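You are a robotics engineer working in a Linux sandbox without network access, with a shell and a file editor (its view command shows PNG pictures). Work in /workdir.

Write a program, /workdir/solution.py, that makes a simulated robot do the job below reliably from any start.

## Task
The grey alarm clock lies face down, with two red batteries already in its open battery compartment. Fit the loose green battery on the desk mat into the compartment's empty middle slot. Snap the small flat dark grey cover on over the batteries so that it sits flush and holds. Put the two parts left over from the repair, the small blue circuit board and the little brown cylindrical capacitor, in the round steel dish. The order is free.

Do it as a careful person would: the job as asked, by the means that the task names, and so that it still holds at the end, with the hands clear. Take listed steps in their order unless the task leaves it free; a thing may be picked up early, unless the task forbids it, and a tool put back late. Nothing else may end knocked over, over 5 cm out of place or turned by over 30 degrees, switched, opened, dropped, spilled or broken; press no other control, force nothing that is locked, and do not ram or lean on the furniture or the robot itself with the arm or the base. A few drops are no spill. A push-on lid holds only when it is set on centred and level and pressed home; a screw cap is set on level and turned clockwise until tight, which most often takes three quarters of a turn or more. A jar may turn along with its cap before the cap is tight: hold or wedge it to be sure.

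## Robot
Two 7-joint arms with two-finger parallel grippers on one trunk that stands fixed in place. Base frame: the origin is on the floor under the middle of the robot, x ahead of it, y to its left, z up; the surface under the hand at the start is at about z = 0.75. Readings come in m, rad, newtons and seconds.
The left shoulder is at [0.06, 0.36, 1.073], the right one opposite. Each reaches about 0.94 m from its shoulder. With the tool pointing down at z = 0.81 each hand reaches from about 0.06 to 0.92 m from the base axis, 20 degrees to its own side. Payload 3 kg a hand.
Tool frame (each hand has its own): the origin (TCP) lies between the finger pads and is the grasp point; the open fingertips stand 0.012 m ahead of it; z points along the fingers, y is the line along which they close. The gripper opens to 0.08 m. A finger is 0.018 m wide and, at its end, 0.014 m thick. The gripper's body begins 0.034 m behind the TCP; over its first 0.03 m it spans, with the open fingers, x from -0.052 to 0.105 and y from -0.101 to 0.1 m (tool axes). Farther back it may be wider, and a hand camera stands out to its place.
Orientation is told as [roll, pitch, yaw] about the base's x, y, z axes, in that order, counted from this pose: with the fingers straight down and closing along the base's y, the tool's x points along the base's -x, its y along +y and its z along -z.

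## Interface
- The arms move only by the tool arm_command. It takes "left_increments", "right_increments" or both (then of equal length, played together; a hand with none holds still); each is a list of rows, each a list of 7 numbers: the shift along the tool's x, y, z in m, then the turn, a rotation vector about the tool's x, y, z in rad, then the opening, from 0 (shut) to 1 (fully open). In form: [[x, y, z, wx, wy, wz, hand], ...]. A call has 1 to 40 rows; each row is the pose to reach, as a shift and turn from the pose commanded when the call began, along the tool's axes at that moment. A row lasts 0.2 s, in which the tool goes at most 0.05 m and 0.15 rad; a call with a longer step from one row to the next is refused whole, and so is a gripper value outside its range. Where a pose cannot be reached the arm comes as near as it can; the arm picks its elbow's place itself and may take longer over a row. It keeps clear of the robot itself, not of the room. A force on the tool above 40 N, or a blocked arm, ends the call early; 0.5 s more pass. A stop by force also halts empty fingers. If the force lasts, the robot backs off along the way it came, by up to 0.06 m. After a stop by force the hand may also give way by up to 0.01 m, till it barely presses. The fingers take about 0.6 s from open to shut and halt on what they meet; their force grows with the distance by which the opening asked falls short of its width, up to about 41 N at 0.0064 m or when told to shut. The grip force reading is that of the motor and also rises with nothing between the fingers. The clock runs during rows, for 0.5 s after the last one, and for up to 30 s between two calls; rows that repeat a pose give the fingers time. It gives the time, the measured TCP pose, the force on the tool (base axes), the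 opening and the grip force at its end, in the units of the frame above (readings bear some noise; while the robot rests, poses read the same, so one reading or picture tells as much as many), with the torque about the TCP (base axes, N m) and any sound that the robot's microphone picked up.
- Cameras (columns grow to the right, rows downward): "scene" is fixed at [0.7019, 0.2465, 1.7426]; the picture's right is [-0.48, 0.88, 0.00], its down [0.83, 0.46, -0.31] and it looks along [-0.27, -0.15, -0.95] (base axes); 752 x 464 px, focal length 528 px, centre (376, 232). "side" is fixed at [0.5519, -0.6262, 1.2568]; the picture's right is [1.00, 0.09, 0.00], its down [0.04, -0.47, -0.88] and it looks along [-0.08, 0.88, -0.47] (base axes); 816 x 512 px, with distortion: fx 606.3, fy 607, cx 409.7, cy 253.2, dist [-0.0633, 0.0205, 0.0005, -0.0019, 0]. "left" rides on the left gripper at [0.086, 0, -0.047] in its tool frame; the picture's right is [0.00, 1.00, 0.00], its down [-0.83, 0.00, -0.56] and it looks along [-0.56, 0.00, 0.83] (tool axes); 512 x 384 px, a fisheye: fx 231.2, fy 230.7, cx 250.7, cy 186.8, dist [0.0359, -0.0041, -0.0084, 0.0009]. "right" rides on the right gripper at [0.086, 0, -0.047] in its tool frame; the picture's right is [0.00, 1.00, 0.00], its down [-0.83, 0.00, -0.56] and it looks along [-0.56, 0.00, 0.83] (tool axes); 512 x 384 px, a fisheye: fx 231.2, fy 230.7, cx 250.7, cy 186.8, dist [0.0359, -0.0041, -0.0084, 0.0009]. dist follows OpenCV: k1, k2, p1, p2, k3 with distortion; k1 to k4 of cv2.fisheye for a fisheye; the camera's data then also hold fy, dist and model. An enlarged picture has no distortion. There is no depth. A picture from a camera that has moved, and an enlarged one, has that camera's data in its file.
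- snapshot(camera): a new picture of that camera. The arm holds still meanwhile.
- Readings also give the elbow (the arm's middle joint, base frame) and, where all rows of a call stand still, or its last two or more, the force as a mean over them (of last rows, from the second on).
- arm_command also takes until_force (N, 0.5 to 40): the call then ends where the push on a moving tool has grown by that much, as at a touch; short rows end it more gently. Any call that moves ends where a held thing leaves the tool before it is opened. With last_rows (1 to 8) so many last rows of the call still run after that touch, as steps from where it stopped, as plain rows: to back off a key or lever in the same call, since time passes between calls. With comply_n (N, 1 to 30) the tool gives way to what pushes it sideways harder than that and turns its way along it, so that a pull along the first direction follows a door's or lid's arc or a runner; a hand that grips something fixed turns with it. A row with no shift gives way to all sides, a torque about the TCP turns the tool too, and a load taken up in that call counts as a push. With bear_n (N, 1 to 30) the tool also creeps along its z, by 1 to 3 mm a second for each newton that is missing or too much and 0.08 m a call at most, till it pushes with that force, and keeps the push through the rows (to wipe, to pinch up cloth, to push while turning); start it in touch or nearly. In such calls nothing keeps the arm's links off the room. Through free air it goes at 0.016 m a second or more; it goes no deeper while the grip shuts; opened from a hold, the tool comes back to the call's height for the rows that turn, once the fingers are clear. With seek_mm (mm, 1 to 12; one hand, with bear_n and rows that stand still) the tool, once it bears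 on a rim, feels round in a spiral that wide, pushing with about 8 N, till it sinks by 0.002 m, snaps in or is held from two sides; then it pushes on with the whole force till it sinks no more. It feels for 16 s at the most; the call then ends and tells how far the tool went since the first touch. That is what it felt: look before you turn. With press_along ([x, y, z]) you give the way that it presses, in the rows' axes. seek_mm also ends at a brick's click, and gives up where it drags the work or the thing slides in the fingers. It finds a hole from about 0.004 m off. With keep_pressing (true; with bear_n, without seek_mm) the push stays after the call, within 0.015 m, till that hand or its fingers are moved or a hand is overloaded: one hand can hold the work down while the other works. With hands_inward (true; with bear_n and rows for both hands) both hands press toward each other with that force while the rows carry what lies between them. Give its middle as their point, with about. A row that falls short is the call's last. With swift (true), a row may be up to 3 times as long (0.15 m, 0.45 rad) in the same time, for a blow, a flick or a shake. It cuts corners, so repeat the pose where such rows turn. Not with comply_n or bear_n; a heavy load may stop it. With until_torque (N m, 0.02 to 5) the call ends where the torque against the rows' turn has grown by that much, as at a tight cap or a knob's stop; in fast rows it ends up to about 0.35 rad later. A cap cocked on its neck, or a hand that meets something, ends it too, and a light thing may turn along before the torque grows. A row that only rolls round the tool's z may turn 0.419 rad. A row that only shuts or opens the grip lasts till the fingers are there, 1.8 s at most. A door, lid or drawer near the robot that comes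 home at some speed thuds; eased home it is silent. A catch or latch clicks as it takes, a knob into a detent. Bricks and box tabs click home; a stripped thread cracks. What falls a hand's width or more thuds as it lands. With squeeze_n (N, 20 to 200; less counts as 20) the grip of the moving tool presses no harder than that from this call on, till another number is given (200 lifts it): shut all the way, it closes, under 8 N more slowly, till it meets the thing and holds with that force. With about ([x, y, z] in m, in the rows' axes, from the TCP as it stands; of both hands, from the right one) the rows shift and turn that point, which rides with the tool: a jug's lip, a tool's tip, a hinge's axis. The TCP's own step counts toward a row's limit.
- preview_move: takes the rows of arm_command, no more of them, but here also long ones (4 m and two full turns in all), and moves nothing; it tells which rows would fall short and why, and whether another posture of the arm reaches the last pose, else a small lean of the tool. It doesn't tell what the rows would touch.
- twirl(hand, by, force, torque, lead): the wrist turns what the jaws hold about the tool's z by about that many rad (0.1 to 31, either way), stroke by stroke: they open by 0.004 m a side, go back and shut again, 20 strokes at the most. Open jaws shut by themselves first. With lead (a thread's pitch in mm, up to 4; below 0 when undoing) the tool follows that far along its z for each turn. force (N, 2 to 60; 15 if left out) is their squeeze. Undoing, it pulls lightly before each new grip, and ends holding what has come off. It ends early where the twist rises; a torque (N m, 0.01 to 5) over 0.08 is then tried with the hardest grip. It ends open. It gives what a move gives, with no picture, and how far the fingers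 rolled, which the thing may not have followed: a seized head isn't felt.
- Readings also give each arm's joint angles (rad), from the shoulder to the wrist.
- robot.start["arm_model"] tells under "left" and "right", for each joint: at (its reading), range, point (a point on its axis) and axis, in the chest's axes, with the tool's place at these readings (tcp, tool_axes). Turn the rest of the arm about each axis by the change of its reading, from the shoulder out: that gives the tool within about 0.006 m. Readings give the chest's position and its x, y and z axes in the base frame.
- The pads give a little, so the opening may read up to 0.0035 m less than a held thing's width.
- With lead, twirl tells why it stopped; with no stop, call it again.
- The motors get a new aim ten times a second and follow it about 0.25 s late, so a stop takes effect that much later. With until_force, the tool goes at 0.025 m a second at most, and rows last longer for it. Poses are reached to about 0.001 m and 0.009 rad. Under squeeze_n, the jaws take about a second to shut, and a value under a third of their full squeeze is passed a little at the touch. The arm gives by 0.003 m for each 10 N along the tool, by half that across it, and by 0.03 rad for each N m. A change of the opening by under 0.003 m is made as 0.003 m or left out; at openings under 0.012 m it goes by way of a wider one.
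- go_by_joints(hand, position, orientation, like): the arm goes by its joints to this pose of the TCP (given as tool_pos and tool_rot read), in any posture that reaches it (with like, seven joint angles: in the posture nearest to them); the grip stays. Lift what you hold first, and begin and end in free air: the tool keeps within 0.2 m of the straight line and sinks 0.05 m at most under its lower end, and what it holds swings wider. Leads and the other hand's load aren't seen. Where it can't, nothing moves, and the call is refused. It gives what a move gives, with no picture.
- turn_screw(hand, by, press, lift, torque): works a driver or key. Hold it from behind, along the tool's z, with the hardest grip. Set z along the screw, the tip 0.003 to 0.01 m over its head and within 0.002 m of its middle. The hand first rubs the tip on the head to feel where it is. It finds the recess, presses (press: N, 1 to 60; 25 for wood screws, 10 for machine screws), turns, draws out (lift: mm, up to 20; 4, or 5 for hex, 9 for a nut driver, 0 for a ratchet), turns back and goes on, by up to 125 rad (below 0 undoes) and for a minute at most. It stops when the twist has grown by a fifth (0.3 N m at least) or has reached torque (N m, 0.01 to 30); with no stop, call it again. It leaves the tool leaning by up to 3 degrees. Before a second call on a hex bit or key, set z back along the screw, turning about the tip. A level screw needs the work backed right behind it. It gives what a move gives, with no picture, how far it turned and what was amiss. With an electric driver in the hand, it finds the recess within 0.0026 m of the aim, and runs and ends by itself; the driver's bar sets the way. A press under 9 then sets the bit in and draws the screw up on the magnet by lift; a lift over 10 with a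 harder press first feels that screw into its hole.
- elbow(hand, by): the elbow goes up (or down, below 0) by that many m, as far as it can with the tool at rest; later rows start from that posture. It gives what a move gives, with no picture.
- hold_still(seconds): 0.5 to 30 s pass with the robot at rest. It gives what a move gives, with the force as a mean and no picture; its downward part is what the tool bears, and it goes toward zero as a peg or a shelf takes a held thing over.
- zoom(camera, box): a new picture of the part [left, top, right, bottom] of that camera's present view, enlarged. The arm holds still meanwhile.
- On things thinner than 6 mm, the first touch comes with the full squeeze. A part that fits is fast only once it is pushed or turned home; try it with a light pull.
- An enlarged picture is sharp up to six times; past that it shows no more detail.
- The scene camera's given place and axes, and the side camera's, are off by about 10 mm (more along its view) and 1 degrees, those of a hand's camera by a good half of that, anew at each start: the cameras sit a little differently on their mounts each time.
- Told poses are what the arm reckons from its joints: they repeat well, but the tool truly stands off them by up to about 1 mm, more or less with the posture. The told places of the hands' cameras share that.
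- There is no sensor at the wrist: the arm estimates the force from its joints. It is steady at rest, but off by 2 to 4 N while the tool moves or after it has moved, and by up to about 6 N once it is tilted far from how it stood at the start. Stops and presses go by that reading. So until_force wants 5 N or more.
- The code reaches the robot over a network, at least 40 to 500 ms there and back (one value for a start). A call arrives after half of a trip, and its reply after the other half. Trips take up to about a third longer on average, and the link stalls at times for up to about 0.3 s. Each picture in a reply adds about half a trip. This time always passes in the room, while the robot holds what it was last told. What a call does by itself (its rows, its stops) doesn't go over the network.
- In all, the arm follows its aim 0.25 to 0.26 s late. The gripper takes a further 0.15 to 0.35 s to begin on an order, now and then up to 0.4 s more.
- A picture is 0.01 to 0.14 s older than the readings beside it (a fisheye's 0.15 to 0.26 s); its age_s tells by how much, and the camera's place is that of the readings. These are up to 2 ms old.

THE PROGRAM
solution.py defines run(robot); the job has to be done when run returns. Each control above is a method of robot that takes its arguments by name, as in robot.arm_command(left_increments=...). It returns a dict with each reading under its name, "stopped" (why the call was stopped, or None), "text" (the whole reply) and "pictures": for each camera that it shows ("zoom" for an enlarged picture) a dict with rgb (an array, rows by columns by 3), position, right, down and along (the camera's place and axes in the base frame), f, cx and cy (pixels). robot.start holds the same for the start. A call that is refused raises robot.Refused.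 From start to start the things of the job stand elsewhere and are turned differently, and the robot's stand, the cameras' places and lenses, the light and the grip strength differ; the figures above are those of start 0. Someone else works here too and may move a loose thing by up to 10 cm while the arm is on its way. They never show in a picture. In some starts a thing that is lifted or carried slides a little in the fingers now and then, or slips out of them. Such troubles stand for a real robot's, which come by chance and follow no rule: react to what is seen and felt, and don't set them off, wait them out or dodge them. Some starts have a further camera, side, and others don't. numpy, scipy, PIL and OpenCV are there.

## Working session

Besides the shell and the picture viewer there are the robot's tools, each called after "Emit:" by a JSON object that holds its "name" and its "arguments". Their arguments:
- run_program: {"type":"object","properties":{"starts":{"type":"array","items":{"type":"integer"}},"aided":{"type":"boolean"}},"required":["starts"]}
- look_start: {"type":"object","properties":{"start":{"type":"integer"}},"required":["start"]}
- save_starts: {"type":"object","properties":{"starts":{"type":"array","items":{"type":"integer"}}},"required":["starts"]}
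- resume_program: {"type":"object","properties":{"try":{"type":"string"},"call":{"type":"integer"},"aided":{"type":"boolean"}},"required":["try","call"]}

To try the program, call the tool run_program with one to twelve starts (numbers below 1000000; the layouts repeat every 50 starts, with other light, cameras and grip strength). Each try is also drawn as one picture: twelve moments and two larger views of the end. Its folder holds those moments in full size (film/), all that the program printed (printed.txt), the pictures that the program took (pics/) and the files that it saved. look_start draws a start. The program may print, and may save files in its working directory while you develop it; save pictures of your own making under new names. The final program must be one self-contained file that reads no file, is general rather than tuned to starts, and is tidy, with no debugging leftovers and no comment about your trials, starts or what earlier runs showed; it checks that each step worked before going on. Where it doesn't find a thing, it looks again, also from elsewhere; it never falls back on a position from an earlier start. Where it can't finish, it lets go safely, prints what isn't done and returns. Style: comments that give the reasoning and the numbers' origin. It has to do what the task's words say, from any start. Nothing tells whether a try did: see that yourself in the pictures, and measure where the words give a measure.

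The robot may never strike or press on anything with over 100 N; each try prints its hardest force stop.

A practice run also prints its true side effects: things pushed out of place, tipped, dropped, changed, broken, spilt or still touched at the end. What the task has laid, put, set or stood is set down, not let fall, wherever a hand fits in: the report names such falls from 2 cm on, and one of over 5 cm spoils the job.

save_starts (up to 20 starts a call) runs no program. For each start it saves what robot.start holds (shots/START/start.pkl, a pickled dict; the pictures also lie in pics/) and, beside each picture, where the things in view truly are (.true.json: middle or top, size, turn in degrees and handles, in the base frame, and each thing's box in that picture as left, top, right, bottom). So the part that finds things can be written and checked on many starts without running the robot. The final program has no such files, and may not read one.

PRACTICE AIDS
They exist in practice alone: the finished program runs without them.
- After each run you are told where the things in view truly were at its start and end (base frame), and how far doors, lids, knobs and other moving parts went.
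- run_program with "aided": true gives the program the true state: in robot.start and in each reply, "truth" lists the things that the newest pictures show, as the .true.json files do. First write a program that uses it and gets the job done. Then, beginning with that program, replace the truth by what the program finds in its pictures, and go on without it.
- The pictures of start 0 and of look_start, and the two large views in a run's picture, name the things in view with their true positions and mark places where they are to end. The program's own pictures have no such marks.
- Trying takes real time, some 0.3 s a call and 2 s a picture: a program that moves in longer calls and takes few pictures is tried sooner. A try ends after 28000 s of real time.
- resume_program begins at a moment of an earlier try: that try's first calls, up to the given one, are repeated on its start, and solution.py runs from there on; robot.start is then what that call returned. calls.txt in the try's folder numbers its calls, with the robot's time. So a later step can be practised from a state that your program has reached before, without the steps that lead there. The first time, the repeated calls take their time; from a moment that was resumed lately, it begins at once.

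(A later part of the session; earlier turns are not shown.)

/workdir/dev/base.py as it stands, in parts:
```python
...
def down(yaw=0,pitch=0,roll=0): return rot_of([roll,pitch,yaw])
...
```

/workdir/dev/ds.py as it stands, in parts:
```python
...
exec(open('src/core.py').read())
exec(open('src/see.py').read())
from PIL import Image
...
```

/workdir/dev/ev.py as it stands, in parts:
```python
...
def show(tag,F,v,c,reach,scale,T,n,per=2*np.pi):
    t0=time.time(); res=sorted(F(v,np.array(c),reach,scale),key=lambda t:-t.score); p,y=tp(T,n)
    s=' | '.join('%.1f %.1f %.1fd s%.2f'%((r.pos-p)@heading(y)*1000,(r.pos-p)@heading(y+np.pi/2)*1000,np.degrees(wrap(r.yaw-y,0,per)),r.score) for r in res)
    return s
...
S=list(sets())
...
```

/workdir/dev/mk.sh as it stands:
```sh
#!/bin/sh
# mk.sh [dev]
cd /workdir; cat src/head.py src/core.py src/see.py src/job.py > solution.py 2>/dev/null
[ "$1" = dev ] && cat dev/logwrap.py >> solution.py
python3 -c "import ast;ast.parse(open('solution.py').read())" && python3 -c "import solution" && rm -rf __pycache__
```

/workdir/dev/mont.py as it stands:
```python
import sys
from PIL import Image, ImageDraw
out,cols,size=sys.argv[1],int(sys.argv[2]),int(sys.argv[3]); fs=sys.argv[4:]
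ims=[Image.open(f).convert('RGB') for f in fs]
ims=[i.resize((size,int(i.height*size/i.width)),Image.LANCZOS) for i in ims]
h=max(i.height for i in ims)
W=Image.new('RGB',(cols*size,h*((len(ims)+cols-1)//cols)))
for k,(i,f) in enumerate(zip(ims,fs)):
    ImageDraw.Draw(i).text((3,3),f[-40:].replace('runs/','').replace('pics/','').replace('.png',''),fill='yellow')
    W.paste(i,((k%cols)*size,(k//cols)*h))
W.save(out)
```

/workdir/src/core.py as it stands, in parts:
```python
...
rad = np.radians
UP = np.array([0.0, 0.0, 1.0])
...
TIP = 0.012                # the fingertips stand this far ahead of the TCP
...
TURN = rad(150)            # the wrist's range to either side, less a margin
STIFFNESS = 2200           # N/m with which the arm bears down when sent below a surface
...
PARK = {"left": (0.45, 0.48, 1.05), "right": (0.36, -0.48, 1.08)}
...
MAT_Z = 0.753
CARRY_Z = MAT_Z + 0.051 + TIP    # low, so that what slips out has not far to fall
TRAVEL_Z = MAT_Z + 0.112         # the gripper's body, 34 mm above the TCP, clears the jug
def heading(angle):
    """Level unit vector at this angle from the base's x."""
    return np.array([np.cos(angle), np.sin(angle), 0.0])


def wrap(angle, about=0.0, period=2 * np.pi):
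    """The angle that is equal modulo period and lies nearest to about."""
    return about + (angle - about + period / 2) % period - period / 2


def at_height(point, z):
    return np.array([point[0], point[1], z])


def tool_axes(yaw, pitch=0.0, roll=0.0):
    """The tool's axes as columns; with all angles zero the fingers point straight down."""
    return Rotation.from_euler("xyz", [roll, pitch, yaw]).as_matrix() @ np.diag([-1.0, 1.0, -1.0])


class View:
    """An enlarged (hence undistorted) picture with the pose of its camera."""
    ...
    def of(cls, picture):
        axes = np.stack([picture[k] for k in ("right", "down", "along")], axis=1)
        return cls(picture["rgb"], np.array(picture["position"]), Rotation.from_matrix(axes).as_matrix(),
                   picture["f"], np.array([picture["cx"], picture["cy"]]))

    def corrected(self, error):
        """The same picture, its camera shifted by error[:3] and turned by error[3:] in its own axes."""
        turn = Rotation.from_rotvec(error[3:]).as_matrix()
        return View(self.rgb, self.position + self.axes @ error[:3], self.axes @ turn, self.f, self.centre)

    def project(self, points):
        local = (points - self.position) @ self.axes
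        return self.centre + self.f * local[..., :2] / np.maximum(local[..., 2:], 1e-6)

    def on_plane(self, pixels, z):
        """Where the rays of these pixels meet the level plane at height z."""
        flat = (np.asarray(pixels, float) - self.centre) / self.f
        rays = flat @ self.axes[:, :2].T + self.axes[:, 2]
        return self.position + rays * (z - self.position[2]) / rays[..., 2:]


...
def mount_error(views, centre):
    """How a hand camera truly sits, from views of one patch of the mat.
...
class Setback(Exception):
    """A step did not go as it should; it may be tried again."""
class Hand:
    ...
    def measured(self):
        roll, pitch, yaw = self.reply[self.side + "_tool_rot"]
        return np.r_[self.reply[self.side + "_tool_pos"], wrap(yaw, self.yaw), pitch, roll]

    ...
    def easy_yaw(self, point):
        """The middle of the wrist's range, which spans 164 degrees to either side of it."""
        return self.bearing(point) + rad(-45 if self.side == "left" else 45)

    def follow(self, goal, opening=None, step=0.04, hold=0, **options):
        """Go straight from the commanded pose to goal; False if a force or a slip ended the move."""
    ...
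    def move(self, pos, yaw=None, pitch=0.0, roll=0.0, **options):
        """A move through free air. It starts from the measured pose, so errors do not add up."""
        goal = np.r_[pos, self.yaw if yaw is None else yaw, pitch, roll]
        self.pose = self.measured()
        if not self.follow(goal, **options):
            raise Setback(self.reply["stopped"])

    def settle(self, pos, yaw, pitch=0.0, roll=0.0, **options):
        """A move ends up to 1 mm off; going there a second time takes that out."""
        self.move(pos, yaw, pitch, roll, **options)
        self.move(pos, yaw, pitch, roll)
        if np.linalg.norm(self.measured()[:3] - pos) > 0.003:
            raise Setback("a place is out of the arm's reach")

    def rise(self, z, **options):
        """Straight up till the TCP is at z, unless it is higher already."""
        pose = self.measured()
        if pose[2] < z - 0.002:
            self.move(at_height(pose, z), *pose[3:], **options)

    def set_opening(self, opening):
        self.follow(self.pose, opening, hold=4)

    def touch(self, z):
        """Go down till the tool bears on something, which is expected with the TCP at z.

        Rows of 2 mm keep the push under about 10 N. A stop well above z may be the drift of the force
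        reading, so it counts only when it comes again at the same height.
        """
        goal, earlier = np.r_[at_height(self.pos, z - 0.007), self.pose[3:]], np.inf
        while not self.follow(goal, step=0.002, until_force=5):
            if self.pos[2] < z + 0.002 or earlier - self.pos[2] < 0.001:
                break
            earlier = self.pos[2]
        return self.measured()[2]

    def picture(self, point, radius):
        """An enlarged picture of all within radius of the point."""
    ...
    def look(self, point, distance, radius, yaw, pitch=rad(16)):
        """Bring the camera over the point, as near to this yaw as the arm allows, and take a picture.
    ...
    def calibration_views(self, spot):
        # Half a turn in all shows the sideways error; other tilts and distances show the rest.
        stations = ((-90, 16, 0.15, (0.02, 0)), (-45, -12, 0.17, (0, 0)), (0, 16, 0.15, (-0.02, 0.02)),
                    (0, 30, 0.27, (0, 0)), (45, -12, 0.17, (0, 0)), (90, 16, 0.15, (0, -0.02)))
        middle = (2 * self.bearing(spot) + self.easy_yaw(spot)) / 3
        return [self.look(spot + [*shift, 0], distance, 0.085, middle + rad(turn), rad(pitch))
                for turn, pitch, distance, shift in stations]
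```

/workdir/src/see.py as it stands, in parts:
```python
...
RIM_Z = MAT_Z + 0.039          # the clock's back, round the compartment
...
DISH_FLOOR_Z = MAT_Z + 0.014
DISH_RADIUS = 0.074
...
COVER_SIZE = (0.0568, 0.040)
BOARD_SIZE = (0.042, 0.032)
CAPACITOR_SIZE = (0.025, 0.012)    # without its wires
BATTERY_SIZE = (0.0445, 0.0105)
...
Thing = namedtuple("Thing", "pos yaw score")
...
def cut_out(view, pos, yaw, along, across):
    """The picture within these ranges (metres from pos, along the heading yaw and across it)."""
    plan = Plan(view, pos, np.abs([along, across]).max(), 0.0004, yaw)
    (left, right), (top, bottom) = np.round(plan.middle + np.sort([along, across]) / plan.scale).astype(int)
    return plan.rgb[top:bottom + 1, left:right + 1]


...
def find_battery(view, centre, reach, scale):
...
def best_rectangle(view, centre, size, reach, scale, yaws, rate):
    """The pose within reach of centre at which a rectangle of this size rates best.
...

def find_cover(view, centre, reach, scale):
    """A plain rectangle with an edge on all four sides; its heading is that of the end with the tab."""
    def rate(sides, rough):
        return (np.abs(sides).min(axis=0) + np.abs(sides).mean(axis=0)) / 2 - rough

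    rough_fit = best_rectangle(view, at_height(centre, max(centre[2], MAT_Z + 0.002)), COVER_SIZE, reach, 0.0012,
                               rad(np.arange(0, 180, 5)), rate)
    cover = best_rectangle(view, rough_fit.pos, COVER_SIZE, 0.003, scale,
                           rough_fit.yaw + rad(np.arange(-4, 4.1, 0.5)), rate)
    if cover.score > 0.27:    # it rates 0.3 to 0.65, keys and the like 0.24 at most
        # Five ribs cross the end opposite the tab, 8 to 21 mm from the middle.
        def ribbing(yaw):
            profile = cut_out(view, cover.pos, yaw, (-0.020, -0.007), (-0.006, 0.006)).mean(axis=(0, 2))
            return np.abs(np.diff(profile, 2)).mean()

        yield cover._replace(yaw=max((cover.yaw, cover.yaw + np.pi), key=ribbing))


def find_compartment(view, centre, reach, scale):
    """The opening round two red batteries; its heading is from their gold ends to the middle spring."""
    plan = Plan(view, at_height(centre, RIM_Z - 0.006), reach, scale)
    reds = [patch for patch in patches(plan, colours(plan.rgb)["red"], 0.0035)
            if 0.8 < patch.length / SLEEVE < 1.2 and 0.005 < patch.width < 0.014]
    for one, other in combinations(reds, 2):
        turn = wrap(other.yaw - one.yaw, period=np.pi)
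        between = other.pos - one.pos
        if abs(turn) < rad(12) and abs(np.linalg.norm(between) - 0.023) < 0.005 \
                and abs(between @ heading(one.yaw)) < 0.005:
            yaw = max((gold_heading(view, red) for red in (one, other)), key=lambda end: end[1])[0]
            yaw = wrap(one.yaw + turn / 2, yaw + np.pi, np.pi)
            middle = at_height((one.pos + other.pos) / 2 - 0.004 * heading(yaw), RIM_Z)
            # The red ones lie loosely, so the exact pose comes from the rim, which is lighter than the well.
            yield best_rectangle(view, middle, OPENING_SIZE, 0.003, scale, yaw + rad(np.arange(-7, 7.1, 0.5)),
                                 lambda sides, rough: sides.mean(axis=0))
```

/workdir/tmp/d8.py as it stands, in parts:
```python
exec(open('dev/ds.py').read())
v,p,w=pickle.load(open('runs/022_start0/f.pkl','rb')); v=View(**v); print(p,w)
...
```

```bash
cd /workdir && cat > dev/logwrap.py <<'E'


_run = run
def run(robot):
    import traceback, time, inspect, builtins
    np.set_printoptions(suppress=True, precision=4, linewidth=200)
    F = open('log.txt', 'w'); T = {}; S = dict(n=0, pics=0, inhand={}, t=0, slot=None, ev=[])
    def log(*a): builtins.print(*a, file=F); F.flush()
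    globals()['print'] = lambda *a: log(f'[{S["n"]}]', *a)
    names = {'small battery': 'bat', 'capacitor': 'cap', 'salvaged circuit board': 'pcb', 'battery cover': 'cov', 'steel parts dish': 'dish', 'alarm clock': 'clock'}
    def merge(r, where):
        for t in r.get('truth', []):
            if t['name'] == 'centre clock battery slot': S['slot'] = np.array(t['top']), rad(t['yaw'])
        for t in r.get('truth', []):
            if t['name'] not in names: continue
            n = names[t['name']]; p = np.array(t['centre']); held = None
            if n == 'bat' and S['slot'] is not None:
                d = p - S['slot'][0]
                if abs(d @ heading(S['slot'][1])) < 0.008 and 0.007 < abs(d @ heading(S['slot'][1] + np.pi / 2)) < 0.016 and 0.78 < p[2] < 0.7865: continue
            if 'left_tool_pos' not in r:
                T.setdefault(n, t); continue
            for side in ('left', 'right'):
                if r[side + '_gripper_force'] > 8 and r[side + '_width'] > 0.003:
                    ro = r[side + '_tool_rot']; A = tool_axes(ro[2], ro[1], ro[0]); loc = A.T @ (p - r[side + '_tool_pos'])
                    if abs(loc[0]) < 0.025 and -0.005 < loc[2] < 0.0175 and abs(loc[1]) < 0.01 and n not in ('dish', 'clock'):
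                        held = np.r_[loc * 1000, np.degrees(wrap(rad(t['yaw']) - ro[2], 0, np.pi)), t['tilt'], np.degrees(ro[1]), r[side + '_width'] * 1000]
            if held is not None:
                old = S['inhand'].get(n)
                slid = old is not None and (np.abs(old[:3] - held[:3]).max() > 1.6 or abs(old[3] - held[3]) > 2.5)
                log(f'    [{S["n"]}] t{S["t"]:.1f} {"SLID" if slid else "held"} {n}', np.round(held, 1), t['centre'], t['foot_top_z'], where)
                if old is None or slid: S['inhand'][n] = held
                T[n] = t
            else:
                S['inhand'].pop(n, None)
                far = np.linalg.norm(np.array(T.setdefault(n, t)['centre']) - p)
                if far > 0.0025:
                    log(f'    [{S["n"]}] t{S["t"]:.1f} {"JUMP" if far > 0.012 else "now"} {n}', t['centre'], t['yaw'], t['tilt'], t['foot_top_z'], 'from', T[n]['centre'], where); T[n] = t
    class Px:
        start = robot.start
        Refused = robot.Refused
        def __getattr__(s, k):
            def f(**kw):
                r = getattr(robot, k)(**kw); S['n'] += 1; S['pics'] += k == 'zoom'; S['t'] = r.get('t', S['t'])
                fr = inspect.currentframe(); st = []
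                while fr: st.append(fr.f_code.co_name); fr = fr.f_back
                where = '<'.join(x for x in st[1:8] if x not in ('follow', 'run', '<lambda>', '<module>', 'move'))
                if k == 'zoom': log(f'      [{S["n"]}] pic {S["pics"]}', where, np.round(r['pictures']['zoom']['position'], 3))
                else:
                    side = 'left' if 'left_increments' in kw else 'right'
                    log(f'      [{S["n"]}] mv', where, side, r[side + '_tool_pos'], np.round(np.degrees(r[side + '_tool_rot']), 1), 'w', r[side + '_width'], 'gf', r[side + '_gripper_force'], 'F', r[side + '_ft_force'], 'stop' if r['stopped'] else '')
                merge(r, where)
                odd = [l[:260] for l in r['text'].split('\n') if k != 'zoom' and not l.startswith(('left', 'right', 't:', 'chest', 'truth')) and 'changed by as much' not in l]
                if odd: log(f'    [{S["n"]}] ODD', where, odd)
                return r
            return f
    merge(robot.start, 'start'); t0 = time.process_time()
    try: _run(Px())
    except Exception: log(traceback.format_exc()); builtins.print('CRASH')
    log('calls', S['n'], 'pics', S['pics'], 't', S['t'], 'cpu', round(time.process_time() - t0))
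E
python3 - <<'E'
s=open('/workdir/src/see.py').read()
a=s.index('def find_cover'); b=s.index('def find_compartment')
s=s[:a]+'''def find_cover(view, centre, reach, scale):
    """A plain rectangle with an edge on all four sides; its heading is that of the end with the tab."""
    def rate(sides, rough):
        return (np.abs(sides).min(axis=0) + np.abs(sides).mean(axis=0)) / 2 - rough

    def best(spot, heights, *search):
        ray = view.project(spot)
        return max((best_rectangle(view, view.on_plane(ray, z), COVER_SIZE, *search, rate) for z in heights),
                   key=lambda thing: thing.score)

    # It may lie anywhere from the mat up to the clock's back; each 5 % of the distance changes its size enough.
    step = 0.05 * (view.position[2] - MAT_Z)
    heights = np.linspace(MAT_Z + 0.003, RIM_Z + 0.003, 1 + round(0.039 / step))
    cover = best(centre, heights, reach, 0.0012, rad(np.arange(0, 180, 5)))
    cover = best(cover.pos, cover.pos[2] + step * np.array([-0.5, -0.25, 0, 0.25, 0.5]), 0.003, max(scale, 0.0005),
                 cover.yaw + rad(np.arange(-4, 4.1, 1)))
    cover = best(cover.pos, [cover.pos[2]], 0.002, scale, cover.yaw + rad(np.arange(-1, 1.1, 0.5)))
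    if cover.score > 0.27:    # it rates 0.3 to 0.65, keys and the like 0.24 at most
        # Five ribs cross the end opposite the tab, 8 to 21 mm from the middle.
        def ribbing(yaw):
            profile = cut_out(view, cover.pos, yaw, (-0.020, -0.007), (-0.006, 0.006)).mean(axis=(0, 2))
            return np.abs(np.diff(profile, 2)).mean()

        yield cover._replace(yaw=max((cover.yaw, cover.yaw + np.pi), key=ribbing))


'''+s[b:]
open('/workdir/src/see.py','w').write(s)
E
sed -i 's/s%.2f.%((r.pos-p)@heading(y)\*1000/z%.1f s%.2f'"'"'%((r.pos-p)@heading(y)*1000/; s/per)),r.score)/per)),(r.pos-p)[2]*1000,r.score)/' dev/ev.py; python3 dev/ev.py cov; ls runs/021_start2/pics | tail -70 | tr '\n' ' '
```

```text
== cov
1 ['-1.4 5.2 0.5d z-3.7 s0.38', '', '', 'CLOSE', '-1.3 -0.0 0.0d z-0.9 s0.59', '', '-0.9 -0.8 0.0d z-0.7 s0.59']
2 ['-3.6 6.4 0.0d z1.0 s0.65', '', '', 'CLOSE', '-0.7 -0.0 0.0d z-2.7 s0.47', '', '-0.7 0.2 0.0d z-0.6 s0.61']
53 ['0.8 -5.3 -0.5d z-3.7 s0.66', '', '', 'CLOSE', '-1.3 0.4 0.0d z-2.9 s0.58', '', '-1.6 0.5 -0.5d z-0.6 s0.60']
54 ['2.8 -4.4 0.0d z1.0 s0.56', '0.5 -4.3 2.5d z5.8 s0.35', '', 'CLOSE', '0.2 -0.1 0.0d z-2.8 s0.50', '', '-0.1 -0.4 0.0d z-0.6 s0.54']
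55 ['-7.3 6.4 0.0d z-8.5 s0.48', '-14.7 4.6 0.0d z5.7 s0.31', '', 'CLOSE', '0.2 -0.3 0.0d z-2.9 s0.43', '', '0.5 0.6 -1.0d z1.0 s0.53']
56 ['1.0 -0.5 -0.5d z-3.8 s0.62', '-6.3 -1.0 179.0d z5.8 s0.41', '', 'CLOSE', '-0.7 0.2 0.0d z-1.0 s0.59', '', '-0.8 -0.0 0.0d z-0.7 s0.58']
57 ['5.9 -4.5 1.0d z-3.8 s0.33', '', '', 'CLOSE', '0.2 0.9 0.0d z-1.0 s0.65', '', '0.1 -0.6 0.0d z-2.3 s0.51']
58 ['3.9 -5.8 0.0d z-3.7 s0.64', '', '', 'CLOSE', '-0.0 0.4 0.0d z-1.0 s0.61', '', '-0.4 2.0 -0.5d z1.0 s0.51']
59 ['-1.9 0.6 1.0d z-8.5 s0.43', '', '', 'CLOSE', '-0.1 -0.3 0.0d z-1.0 s0.62', '', '0.2 -0.9 0.0d z-0.7 s0.60']
60 ['0.8 1.8 0.5d z-3.7 s0.58', '', '', 'CLOSE', '0.3 0.1 0.0d z-2.7 s0.49', '', '0.3 1.2 -0.5d z1.0 s0.48']
92.88603401184082
140_zoom.json 140_zoom.png 153_zoom.json 153_zoom.png 163_zoom.json 163_zoom.png 178_zoom.json 178_zoom.png 198_zoom.json 198_zoom.png 201_zoom.json 201_zoom.png 203_zoom.json 203_zoom.png 207_zoom.json 207_zoom.png 209_zoom.json 209_zoom.png 211_zoom.json 211_zoom.png 213_zoom.json 213_zoom.png 222_zoom.json 222_zoom.png 224_zoom.json 224_zoom.png 241_zoom.json 241_zoom.png 244_zoom.json 244_zoom.png 246_zoom.json 246_zoom.png 248_zoom.json 248_zoom.png 251_zoom.json 251_zoom.png 253_zoom.json 253_zoom.png 255_zoom.json 255_zoom.png 257_zoom.json 257_zoom.png 261_zoom.json 261_zoom.png 263_zoom.json 263_zoom.png 265_zoom.json 265_zoom.png 267_zoom.json 267_zoom.png 270_zoom.json 270_zoom.png 273_zoom.json 273_zoom.png 275_zoom.json 275_zoom.png 277_zoom.json 277_zoom.png 279_zoom.json 279_zoom.png 281_zoom.json 281_zoom.png 283_zoom.json 283_zoom.png 287_zoom.json 287_zoom.png 289_zoom.json 289_zoom.png 291_zoom.json 291_zoom.png 
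```

```bash
cd /workdir && python3 dev/mont.py tmp/a.png 3 420 runs/021_start2/pics/{140,178,201,203,241,244}_zoom.png
```

```text
(no output)
```

View /workdir/tmp/a.png

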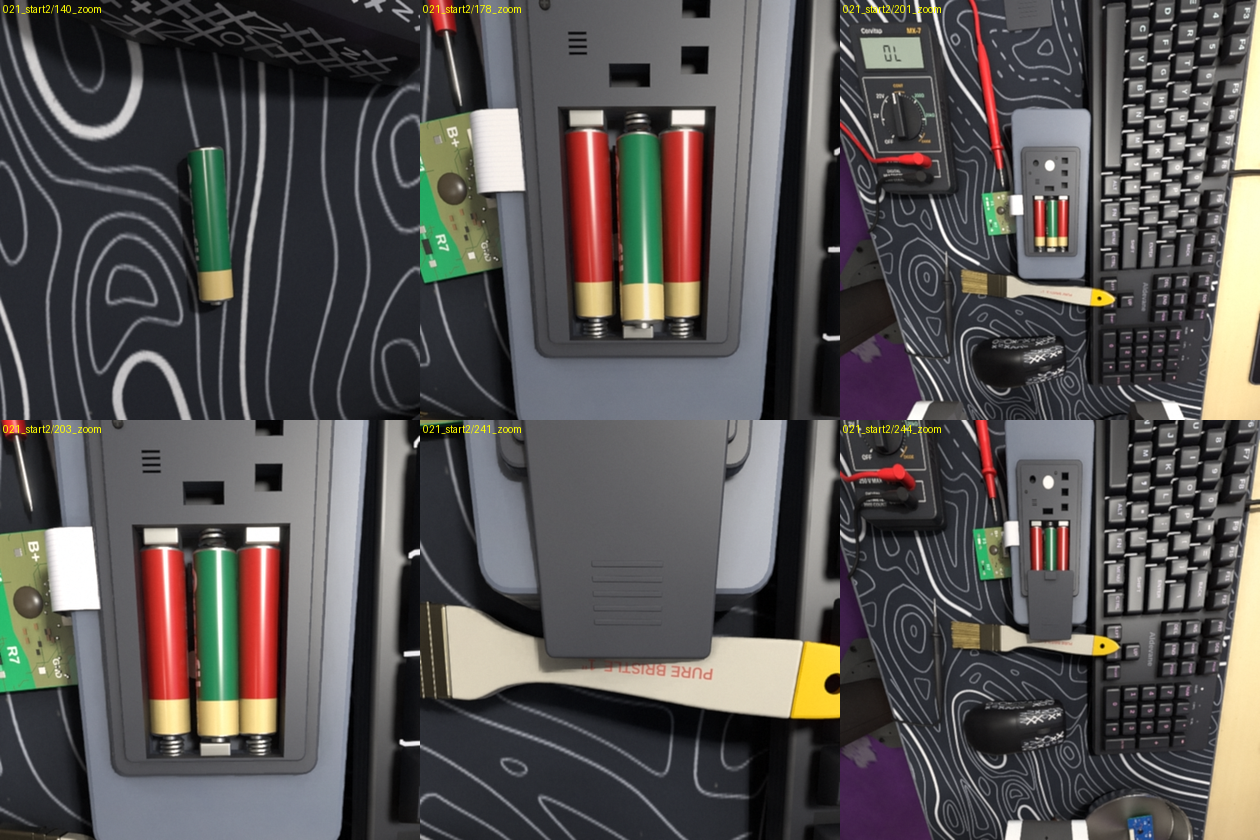

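```bash
cd /workdir && cat >> dev/ds.py <<'E'
import json
def load(f,err=None):
    d=json.load(open(f[:-4]+'.json')); d['rgb']=np.array(Image.open(f).convert('RGB')); v=View.of(d)
    return v if err is None else v.corrected(err)
E
cat > tmp/d10.py <<'E'
exec(open('dev/ds.py').read().replace("exec(open('src/see.py').read())","exec(open('src/see.py').read().replace('cover.score > 0.27','True'))"))
for n in (244,246,248,251,253,255,257):
    v=load(f'runs/021_start2/pics/{n}_zoom.png'); c=v.on_plane(v.centre,MAT_Z); t=time.time()
    print(n,np.round(v.position,3),list(find_cover(v,c,0.2,0.0008)),round(time.time()-t,1))
E
python3 tmp/d10.py
```

```text
244 [0.649 0.154 1.053] [Thing(pos=array([0.6503, 0.1849, 0.7895]), yaw=np.float64(1.4835298641951802), score=0.2756158411502838)] 2.4
246 [0.58  0.42  1.134] [Thing(pos=array([0.8323, 0.3815, 0.7655]), yaw=np.float64(1.562069680534925), score=0.11778870224952698)] 1.9
248 [0.579 0.17  1.131] [Thing(pos=array([0.6481, 0.179 , 0.785 ]), yaw=np.float64(1.4486232791552935), score=0.2626783847808838)] 1.9
251 [ 0.499 -0.1    1.133] [Thing(pos=array([ 0.4736, -0.263 ,  0.8045]), yaw=np.float64(4.703662334124718), score=0.1792958527803421)] 2.0
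253 [0.652 0.35  1.133] [Thing(pos=array([0.6489, 0.1867, 0.785 ]), yaw=np.float64(4.5553093477052), score=0.2986235022544861)] 2.1
255 [0.651 0.1   1.133] [Thing(pos=array([0.6486, 0.1859, 0.795 ]), yaw=np.float64(1.5009831567151235), score=0.26733747124671936)] 2.2
257 [ 0.571 -0.171  1.133] [Thing(pos=array([ 0.4923, -0.2641,  0.8045]), yaw=np.float64(4.694935687864747), score=0.1589685082435608)] 2.3
```

```bash
cd /workdir && python3 - <<'E'
s=open('src/see.py').read()
s=s.replace("if cover.score > 0.27:    # it rates 0.3 to 0.65, keys and the like 0.24 at most","if cover.score > (0.15 if scale > 0.0005 else 0.25):    # a faint match will do for a closer look")
open('src/see.py','w').write(s)
E
cat > src/job.py <<'E'


# For each thing: its finder, the camera's distance and the picture's radius for a close look, the height
# at which it is seen, and for those that are lifted their length, width and height and the squeeze (N).
Kind = namedtuple("Kind", "name find distance radius z size squeeze", defaults=(None, 0))
CAPACITOR = Kind("capacitor", find_capacitor, 0.19, 0.06, MAT_Z, (*CAPACITOR_SIZE, 0.012), 20)
BOARD = Kind("circuit board", find_board, 0.19, 0.06, MAT_Z, (*BOARD_SIZE, 0.004), 20)
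BATTERY = Kind("battery", find_battery, 0.19, 0.06, MAT_Z, (*BATTERY_SIZE, 0.0105), 40)
COVER = Kind("cover", find_cover, 0.17, 0.06, MAT_Z, (*COVER_SIZE, 0.005), 30)
DISH = Kind("dish", find_dish, 0.25, 0.115, MAT_Z)
COMPARTMENT = Kind("battery compartment", find_compartment, 0.13, 0.045, RIM_Z)
WIRES = 0.018    # the capacitor's, beyond its body

# Wide views from above these points take in all of the desk that the hand works on.
STATIONS = {"left": ((0.58, 0.42), (0.58, 0.17), (0.50, -0.10)), "right": ((0.50, -0.13), (0.64, -0.08))}

Grasp = namedtuple("Grasp", "pos yaw opening plain")


def level_axes(yaw):
    return np.array([heading(yaw), heading(yaw + np.pi / 2)])


def footprint(thing, length, width):
    """Points all over a thing's outline on the desk."""
    grid = np.meshgrid(np.linspace(-length / 2, length / 2, 25), np.linspace(-width / 2, width / 2, 13))
    return thing.pos + np.stack(grid, axis=-1).reshape(-1, 2) @ level_axes(thing.yaw)


def grasps(kind, thing, shift):
    """Ways to take a thing: plainly across it at shift from its middle, else shifted, turned or end to end."""
    length, width, _ = kind.size
    turns = (0, 90, 20, -20, 35, -35)
    for turn, offset in [(0, shift)] + [(t, length * k) for t in turns for k in (0, 0.25, -0.25) if t != 90 or not k]:
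        # Which end has the wires is not known, so an end-to-end grasp leaves room for them at both.
        body = footprint(thing, length + 2 * WIRES * (kind is CAPACITOR and turn == 90), width)
        pos, yaw = thing.pos + offset * heading(thing.yaw), thing.yaw + rad(turn)
        along, across = level_axes(yaw) @ (body - pos).T
        across = across[np.abs(along) < 0.011]    # what lies between the fingers, which are 18 mm wide
        yield Grasp(pos + (across.max() + across.min()) / 2 * level_axes(yaw)[1], yaw,
                    np.ptp(across) + 0.006, (turn, offset) == (0, shift))


def room(grasp, obstacles):
    """How far the open fingers stay from obstacles, given as points and the fingers' thickness at their height."""
    gaps = [0.1]
    for points, thickness in obstacles:
        along, across = np.abs(level_axes(grasp.yaw) @ (points - grasp.pos).T)
        gaps.append(np.maximum(along - 0.0095, across - grasp.opening / 2 - thickness).min())
    return min(gaps)


class Worker(Hand):
    """A hand that finds things, picks them up and sets them down."""

    def __init__(self, robot, side, known):
        super().__init__(robot, side)
        self.known = known      # where each kind of thing was seen last, by either hand
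        self.overview, self.ready, self.view = [], False, None
        self.load = None        # the kind of thing in the fingers
        self.taken = None       # the pose at which it was taken, and the opening that it then kept

    def park(self):
        self.rise(TRAVEL_Z)
        self.move(np.array(PARK[self.side]), 0.0)

    def survey(self, shift=0.0, yaw=0.0):
        spots = [np.array([x + shift, y - shift, MAT_Z]) for x, y in STATIONS[self.side]]
        self.overview = [(self.look(spot, 0.38, 0.21, yaw), spot) for spot in spots]

    def sightings(self, kind, views):
        """The three best matches in wide views; close looks decide between them."""
        found = [thing for view, spot in views for thing in kind.find(view, spot, 0.25, 0.0008)]
        return sorted(found, key=lambda thing: -thing.score)[:3]

    def prepare(self):
        """Survey the desk, then measure the camera's mount over the open mat where the loose parts lie."""
        self.survey()
        parts = [thing.pos for kind in (BATTERY, BOARD, CAPACITOR)
                 for thing in self.sightings(kind, self.overview)[:1] if thing.score > 0.85]
        parts = [self.taken_from for _ in parts[:1]] if False else parts
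        spots = [self.known["mat"]] if "mat" in self.known else [np.mean(parts, axis=0)] if parts else []
        for spot in spots + [spot for _, spot in self.overview]:
            spot = at_height(spot, MAT_Z)
            error = mount_error(self.calibration_views(spot), spot)
            if error is not None:
                self.error, self.ready, self.known["mat"] = error[:6], True, spot
                self.overview = [(view.corrected(self.error), spot) for view, spot in self.overview]
                return
        raise Setback("the camera's mount could not be measured")

    def leads(self, kind):
        """Where to look for a thing: where it was, round there, then all over the desk from two more sides."""
        first = [self.known[kind]] if kind in self.known else self.sightings(kind, self.overview)
        for lead in first[:1]:
            yield lead
            spot = at_height(lead.pos, MAT_Z)
            yield from self.sightings(kind, [(self.look(spot, 0.30, 0.19, self.yaw), spot)])
        for shift, yaw in ((0.0, 0.0), (0.07, rad(-80)), (-0.07, rad(80))):
            self.survey(shift, yaw)
            yield from self.sightings(kind, self.overview)

    def best(self, kind, view, spot, reach=0.06, scale=0.0002):
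        return max(kind.find(view, spot, reach, scale), key=lambda thing: thing.score, default=None)

    def close_look(self, kind, lead):
        """The thing near this lead, seen from straight above so that its height does not matter, or None."""
        for _ in range(3):
            spot = at_height(lead.pos, kind.z)
            yaw = wrap(lead.yaw, np.clip(self.yaw, *(self.easy_yaw(spot) + rad([-60, 60]))), np.pi)
            self.view = self.look(spot, kind.distance, kind.radius, yaw)
            lead = self.best(kind, self.view, spot)
            if lead is None or np.linalg.norm((lead.pos - spot)[:2]) < 0.012:
                return lead
        return None

    def locate(self, kind):
        for lead in self.leads(kind):
            thing = self.close_look(kind, lead)
            if thing:
                self.known[kind] = thing
                return thing
        raise Setback(f"the {kind.name} is nowhere to be seen")

    def obstacles(self, kind, thing):
        """The other loose parts near the thing just located, and the dish's rim, where the fingers are thicker."""
        found = []
        if kind is not COVER:
            view, spot = self.picture(thing.pos, 0.10), at_height(thing.pos, MAT_Z)
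            for other in {CAPACITOR, BOARD, BATTERY} - {kind}:
                for part in other.find(view, spot, 0.10, 0.0004):
                    found.append((footprint(part, *other.size[:2]), 0.015))
        if DISH in self.known:
            rim = self.known[DISH].pos + DISH_RADIUS * np.array([heading(a) for a in np.linspace(0, 2 * np.pi, 200)])
            found.append((rim, 0.0275))
        return found

    def underside(self, kind, thing):
        """The height of what the thing just located lies on, from a second look at a slant."""
        above = self.view.position
        spot = at_height(thing.pos, MAT_Z + 0.015)
        view = self.look(spot, kind.distance, 0.075, self.yaw, rad(-6))
        other = self.best(kind, view, at_height(spot, MAT_Z))
        if other is None:
            return MAT_Z
        rays = np.array([thing.pos - above, view.position - other.pos]).T
        point = above + rays[:, 0] * np.linalg.lstsq(rays, view.position - above, rcond=None)[0][0]
        print('   height', kind.name, point, thing.pos)
        z = point[2] - kind.size[2] / 2
        return z if z > MAT_Z + 0.005 else MAT_Z

    def pick(self, kind, thing, shift=0.0, yaw_near=None):
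        """Lift the thing just located; the grasp that was used."""
        obstacles = self.obstacles(kind, thing)
        floor = self.underside(kind, thing)
        ways = sorted(grasps(kind, thing, shift), key=lambda grasp: -min(room(grasp, obstacles), 0.002))
        for _ in range(4):
            grasp = ways.pop(0)
            print('   grasp', kind.name, grasp, room(grasp, obstacles), floor)
            yaw = wrap(grasp.yaw, self.easy_yaw(grasp.pos) if yaw_near is None else yaw_near, np.pi)
            self.rise(TRAVEL_Z)
            self.move(at_height(grasp.pos, TRAVEL_Z), yaw, opening=grasp.opening, hold=2)
            self.settle(at_height(grasp.pos, max(CARRY_Z, floor + 0.025 + TIP)), yaw)
            # On the mat the fingertips feel for it; elsewhere they stop short of whatever lies below.
            height = self.touch(floor + TIP, 0.007 if floor == MAT_Z else 0.0)
            if height < floor + TIP + 0.004:
                break
            # Something unseen is in the way: go on with the grasps that are most unlike this one.
            ways.sort(key=lambda way: abs(wrap(way.yaw - grasp.yaw, period=np.pi)) < rad(10))
        else:
            raise Setback(f"the fingers find no room round the {kind.name}")
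        self.move(at_height(grasp.pos, height + 0.0003))
        self.follow(self.pose, 0.0, squeeze_n=kind.squeeze)
        if self.width < kind.size[1] - 0.004:    # the pads give, so the reading may be 3.5 mm short
            self.set_opening(grasp.opening)
            raise Setback(f"the fingers missed the {kind.name}")
        self.load, self.taken = kind, np.r_[self.measured(), self.width]
        self.rise(max(CARRY_Z, self.taken[2] + 0.015), step=0.02)
        return grasp._replace(plain=grasp.plain and floor == MAT_Z)

    def holding(self):
        return self.load is not None and self.width > self.taken[6] - 0.004

    def release(self, gap=0.006):
        """Open just enough to come clear, and go up."""
        if not self.holding():
            raise Setback(f"the {self.load.name} slipped out")
        self.known[self.load], self.load = Thing(self.pos, self.yaw, 1.0), None
        self.set_opening(max(self.width + gap, 0.0125))
        self.rise(self.pos[2] + 0.025, step=0.008)

    def let_go(self):
        """After a setback: what is still held goes back where it was taken from."""
        if self.holding():
            self.rise(CARRY_Z)
            self.move(at_height(self.taken, max(CARRY_Z, self.taken[2] + 0.015)), self.taken[3])
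            self.touch(self.taken[2])
            self.release()
        elif self.load:
            self.known[self.load], self.load = Thing(self.pos, self.yaw, 1.0), None
        self.rise(TRAVEL_Z)


def in_dish(thing, dish):
    return np.linalg.norm((thing.pos - dish.pos)[:2]) < 0.052    # its floor is 115 mm across


def put_in_dish(hand, kind, offset):
    """Set a part down on the dish's floor, offset from the middle so that both lie side by side."""
    dish = hand.locate(DISH)
    part = hand.locate(kind)
    if in_dish(part, dish):
        return
    hand.pick(kind, part, yaw_near=hand.easy_yaw(part.pos) - rad(60))
    for _ in range(3):
        # The gripper's long side and its camera are turned away from the jug beyond the mat's end.
        yaw = max(rad(-90), hand.easy_yaw(dish.pos) - TURN)
        spread = np.clip(0.035 - hand.width / 2, 0, abs(offset))
        hand.settle(at_height(dish.pos + np.sign(offset) * spread * heading(yaw + np.pi / 2), CARRY_Z), yaw, step=0.03)
        height = hand.touch(DISH_FLOOR_Z + TIP)
        print('   dish floor', height - TIP)
        if -0.004 < height - (DISH_FLOOR_Z + TIP) < 0.007 or not hand.holding():
            hand.release()
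            if in_dish(hand.locate(kind), hand.locate(DISH)):
                return
            raise Setback(f"the {kind.name} is not in the dish")
        dish = hand.locate(DISH)
    raise Setback("the dish's floor was not where it was seen")


def along(slot, distance, z):
    """A point on the middle slot's axis, this far from its middle toward the spring."""
    return at_height(slot.pos + distance * heading(slot.yaw), z)


def lay_battery(hand, slot):
    """Lay the battery into the slot, minus end down before the spring, plus end on the contact block."""
    for _ in range(3):
        battery = hand.locate(BATTERY)
        easy = hand.easy_yaw(battery.pos)
        way = 1 if abs(wrap(battery.yaw - easy)) < TURN else -1    # -1: the hand is turned half round
        if hand.pick(BATTERY, battery, 0.011, wrap(battery.yaw + np.pi * (way < 0), easy)).plain:
            break
        spot = hand.known["mat"]
        hand.move(at_height(spot, hand.pos[2]), hand.easy_yaw(spot), step=0.03)
        hand.touch(MAT_Z + TIP)
        hand.release()
    else:
        raise Setback("the battery could not be taken the right way")
    reach = (hand.taken[:3] - battery.pos) @ heading(battery.yaw) + BATTERY_SIZE[0] / 2
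    minus_end = np.array([way * reach, 0, TIP + 0.0003 - BATTERY_SIZE[1] / 2])
    hand.picture(hand.pos + hand.axes @ [0.005, 0, 0.007], 0.04)

    yaw, pitch = wrap(slot.yaw + np.pi * (way > 0), hand.easy_yaw(slot.pos)), -way * rad(20)
    pos = along(slot, 0.017, RIM_Z - 0.0025) - tool_axes(yaw, pitch) @ minus_end
    hand.move(at_height(pos, CARRY_Z), yaw, step=0.03)
    hand.picture(hand.pos + hand.axes @ [0.005, 0, 0.007], 0.04)
    hand.settle(pos + 0.015 * UP, yaw, pitch)
    hand.follow(np.r_[pos, yaw, pitch, 0], step=0.002, until_force=6)
    if hand.measured()[2] > pos[2] + 0.004:
        raise Setback("the battery did not go into the slot")
    hand.release(gap=0.004)


def battery_in_slot(hand):
    """The compartment, and whether the green battery lies along its middle with the plus end at the block."""
    slot = hand.locate(COMPARTMENT)
    for battery in find_battery(hand.view, at_height(slot.pos, RIM_Z - 0.01), 0.05, 0.0002):
        hand.known[BATTERY] = battery
        offset = level_axes(slot.yaw) @ (battery.pos - slot.pos)
        print('   battery', np.round(offset, 4), np.degrees(wrap(battery.yaw - slot.yaw - np.pi)))
        if -0.009 < offset[0] < 0.004 and abs(offset[1]) < 0.004 and abs(wrap(battery.yaw - slot.yaw - np.pi)) < rad(12):
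            return slot, True
    return slot, False


def pinch(hand, slot, push):
    """Squeeze the battery against its spring so that the plus end drops off the block."""
    yaw = wrap(slot.yaw - np.pi / 2, hand.easy_yaw(slot.pos))

    def stance(width, roll, z=RIM_Z - push / STIFFNESS):
        return np.r_[along(slot, 0.037, z) - tool_axes(yaw, 0, roll) @ [0, width / 2, TIP], yaw, 0, roll]

    above = stance(0.0695, -0.04, RIM_Z + 0.012)
    hand.move(above[:3] + 0.015 * UP, *above[3:], opening=0.0695)
    hand.settle(above[:3], *above[3:])
    hand.follow(stance(0.0695, -0.04), step=0.003, hold=1)
    for width, roll in ((0.066, -0.04), (0.0625, -0.04), (0.059, -0.04), (0.0555, -0.04), (0.0555, 0), (0.061, 0)):
        hand.follow(stance(width, roll), width, hold=3)
    hand.follow(stance(0.061, 0, RIM_Z + 0.02), step=0.008)


def press_battery(hand, slot):
    """Press on the plus end with shut fingers; True if they get down to the top of a seated battery."""
    yaw = wrap(slot.yaw - np.pi / 2, hand.easy_yaw(slot.pos))
    hand.move(along(slot, -0.009, RIM_Z + 0.03 + TIP), yaw, opening=0.0, hold=3)
    hand.settle(along(slot, -0.009, RIM_Z + 0.012 + TIP), yaw)
    height = hand.touch(RIM_Z - 0.003 + TIP) - TIP
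    print('   press', height)
    hand.rise(RIM_Z + 0.02 + TIP, step=0.008)
    return height < RIM_Z - 0.001


def fit_battery(hand):
    slot, laid = battery_in_slot(hand)
    if not laid:
        lay_battery(hand, slot)
        slot, laid = battery_in_slot(hand)
    for push in (11, 11, 13, 16, 20):
        if not laid:
            raise Setback("the battery does not lie in the slot")
        pinch(hand, slot, push)
        slot, laid = battery_in_slot(hand)
        if laid and press_battery(hand, slot):
            slot, laid = battery_in_slot(hand)
            if laid:
                return
    raise Setback("the battery would not go down")


def fit_cover(hand):
    slot = hand.known[COMPARTMENT]
    cover = hand.locate(COVER)
    grasp = hand.pick(COVER, cover)
    hand.picture(hand.pos + hand.axes @ [0.005, 0, 0.01], 0.05)
    turn = wrap(grasp.yaw, hand.taken[3], np.pi) - cover.yaw
    shift = (hand.taken[:3] - cover.pos) @ heading(grasp.yaw) * heading(grasp.yaw - cover.yaw + slot.yaw)
    yaw = wrap(slot.yaw + turn, hand.easy_yaw(slot.pos))
    hand.settle(at_height(slot.pos + shift, max(CARRY_Z, hand.pos[2])), yaw, step=0.03)
    hand.picture(hand.pos + hand.axes @ [0.005, 0, 0.01], 0.05)
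    print('   cover touch', hand.touch(RIM_Z + 0.0015 + TIP) - TIP)
    hand.release()
    cover = hand.close_look(COVER._replace(z=RIM_Z - 0.02), slot)
    if cover:
        print('   cover', np.round(level_axes(slot.yaw) @ (cover.pos - slot.pos), 4), np.degrees(wrap(cover.yaw - slot.yaw)), cover.score, cover.pos[2])
    yaw = wrap(slot.yaw - np.pi / 2, hand.easy_yaw(slot.pos))
    hand.move(along(slot, 0, RIM_Z + 0.03 + TIP), yaw, opening=0.0, hold=3)
    hand.settle(along(slot, 0, RIM_Z + 0.008 + TIP), yaw)
    before = hand.touch(RIM_Z + 0.003 + TIP)
    snapped = False
    for push in range(8, 42, 3):
        if not hand.follow(np.r_[along(slot, 0, before - push / STIFFNESS), yaw, 0, 0], step=0.002, hold=1):
            break
        if "snap" in str(hand.reply.get("heard")):
            snapped = True
            break
    print('   snap', snapped, push, hand.force, before - TIP, hand.tip_z)
    hand.follow(np.r_[along(slot, 0, RIM_Z + 0.008 + TIP), yaw, 0, 0], step=0.005)
    print('   after', hand.touch(RIM_Z + 0.0016 + TIP) - TIP)
    hand.rise(CARRY_Z + 0.02)
    hand.close_look(COVER._replace(z=RIM_Z - 0.02), slot)
    if not snapped:
        raise Setback("the cover did not snap")


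def run(robot):
    known = {}
    left, right = Worker(robot, "left", known), Worker(robot, "right", known)
    steps = {"the capacitor is not in the dish": (right, lambda: put_in_dish(right, CAPACITOR, -0.026)),
             "the circuit board is not in the dish": (right, lambda: put_in_dish(right, BOARD, 0.018)),
             "the battery is not fitted": (left, lambda: fit_battery(left)),
             "the cover is not on": (left, lambda: fit_cover(left))}
    busy = None
    for name, (hand, step) in steps.items():
        if busy is not hand:
            (left if hand is right else right).park()
            busy = hand
        for _ in range(3):
            try:
                if not hand.ready:
                    hand.prepare()
                step()
                print('DONE: not', name)
                break
            except Setback as setback:
                print('SETBACK', name, ':', setback)
                hand.let_go()
        else:
            if hand is left:
                break
    busy.park()
E
sed -i '/self.taken_from/d' src/job.py
python3 - <<'E'
s=open('/workdir/src/core.py').read()
s=s.replace("def touch(self, z):","def touch(self, z, beyond=0.007):").replace("at_height(self.pos, z - 0.007)","at_height(self.pos, z - beyond)")
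open('/workdir/src/core.py','w').write(s)
E
dev/mk.sh dev
cat > dev/lg.sh <<'E'
#!/bin/sh
# short log of runs: lg.sh 023
for d in /workdir/runs/$1_start${2:-*}; do echo "== $(basename $d)"; grep -v '^      \|\] t[0-9.]* held\| now clock' $d/log.txt | cut -c1-${3:-190}; done
E
chmod +x dev/lg.sh
```

```text
(no output)
```

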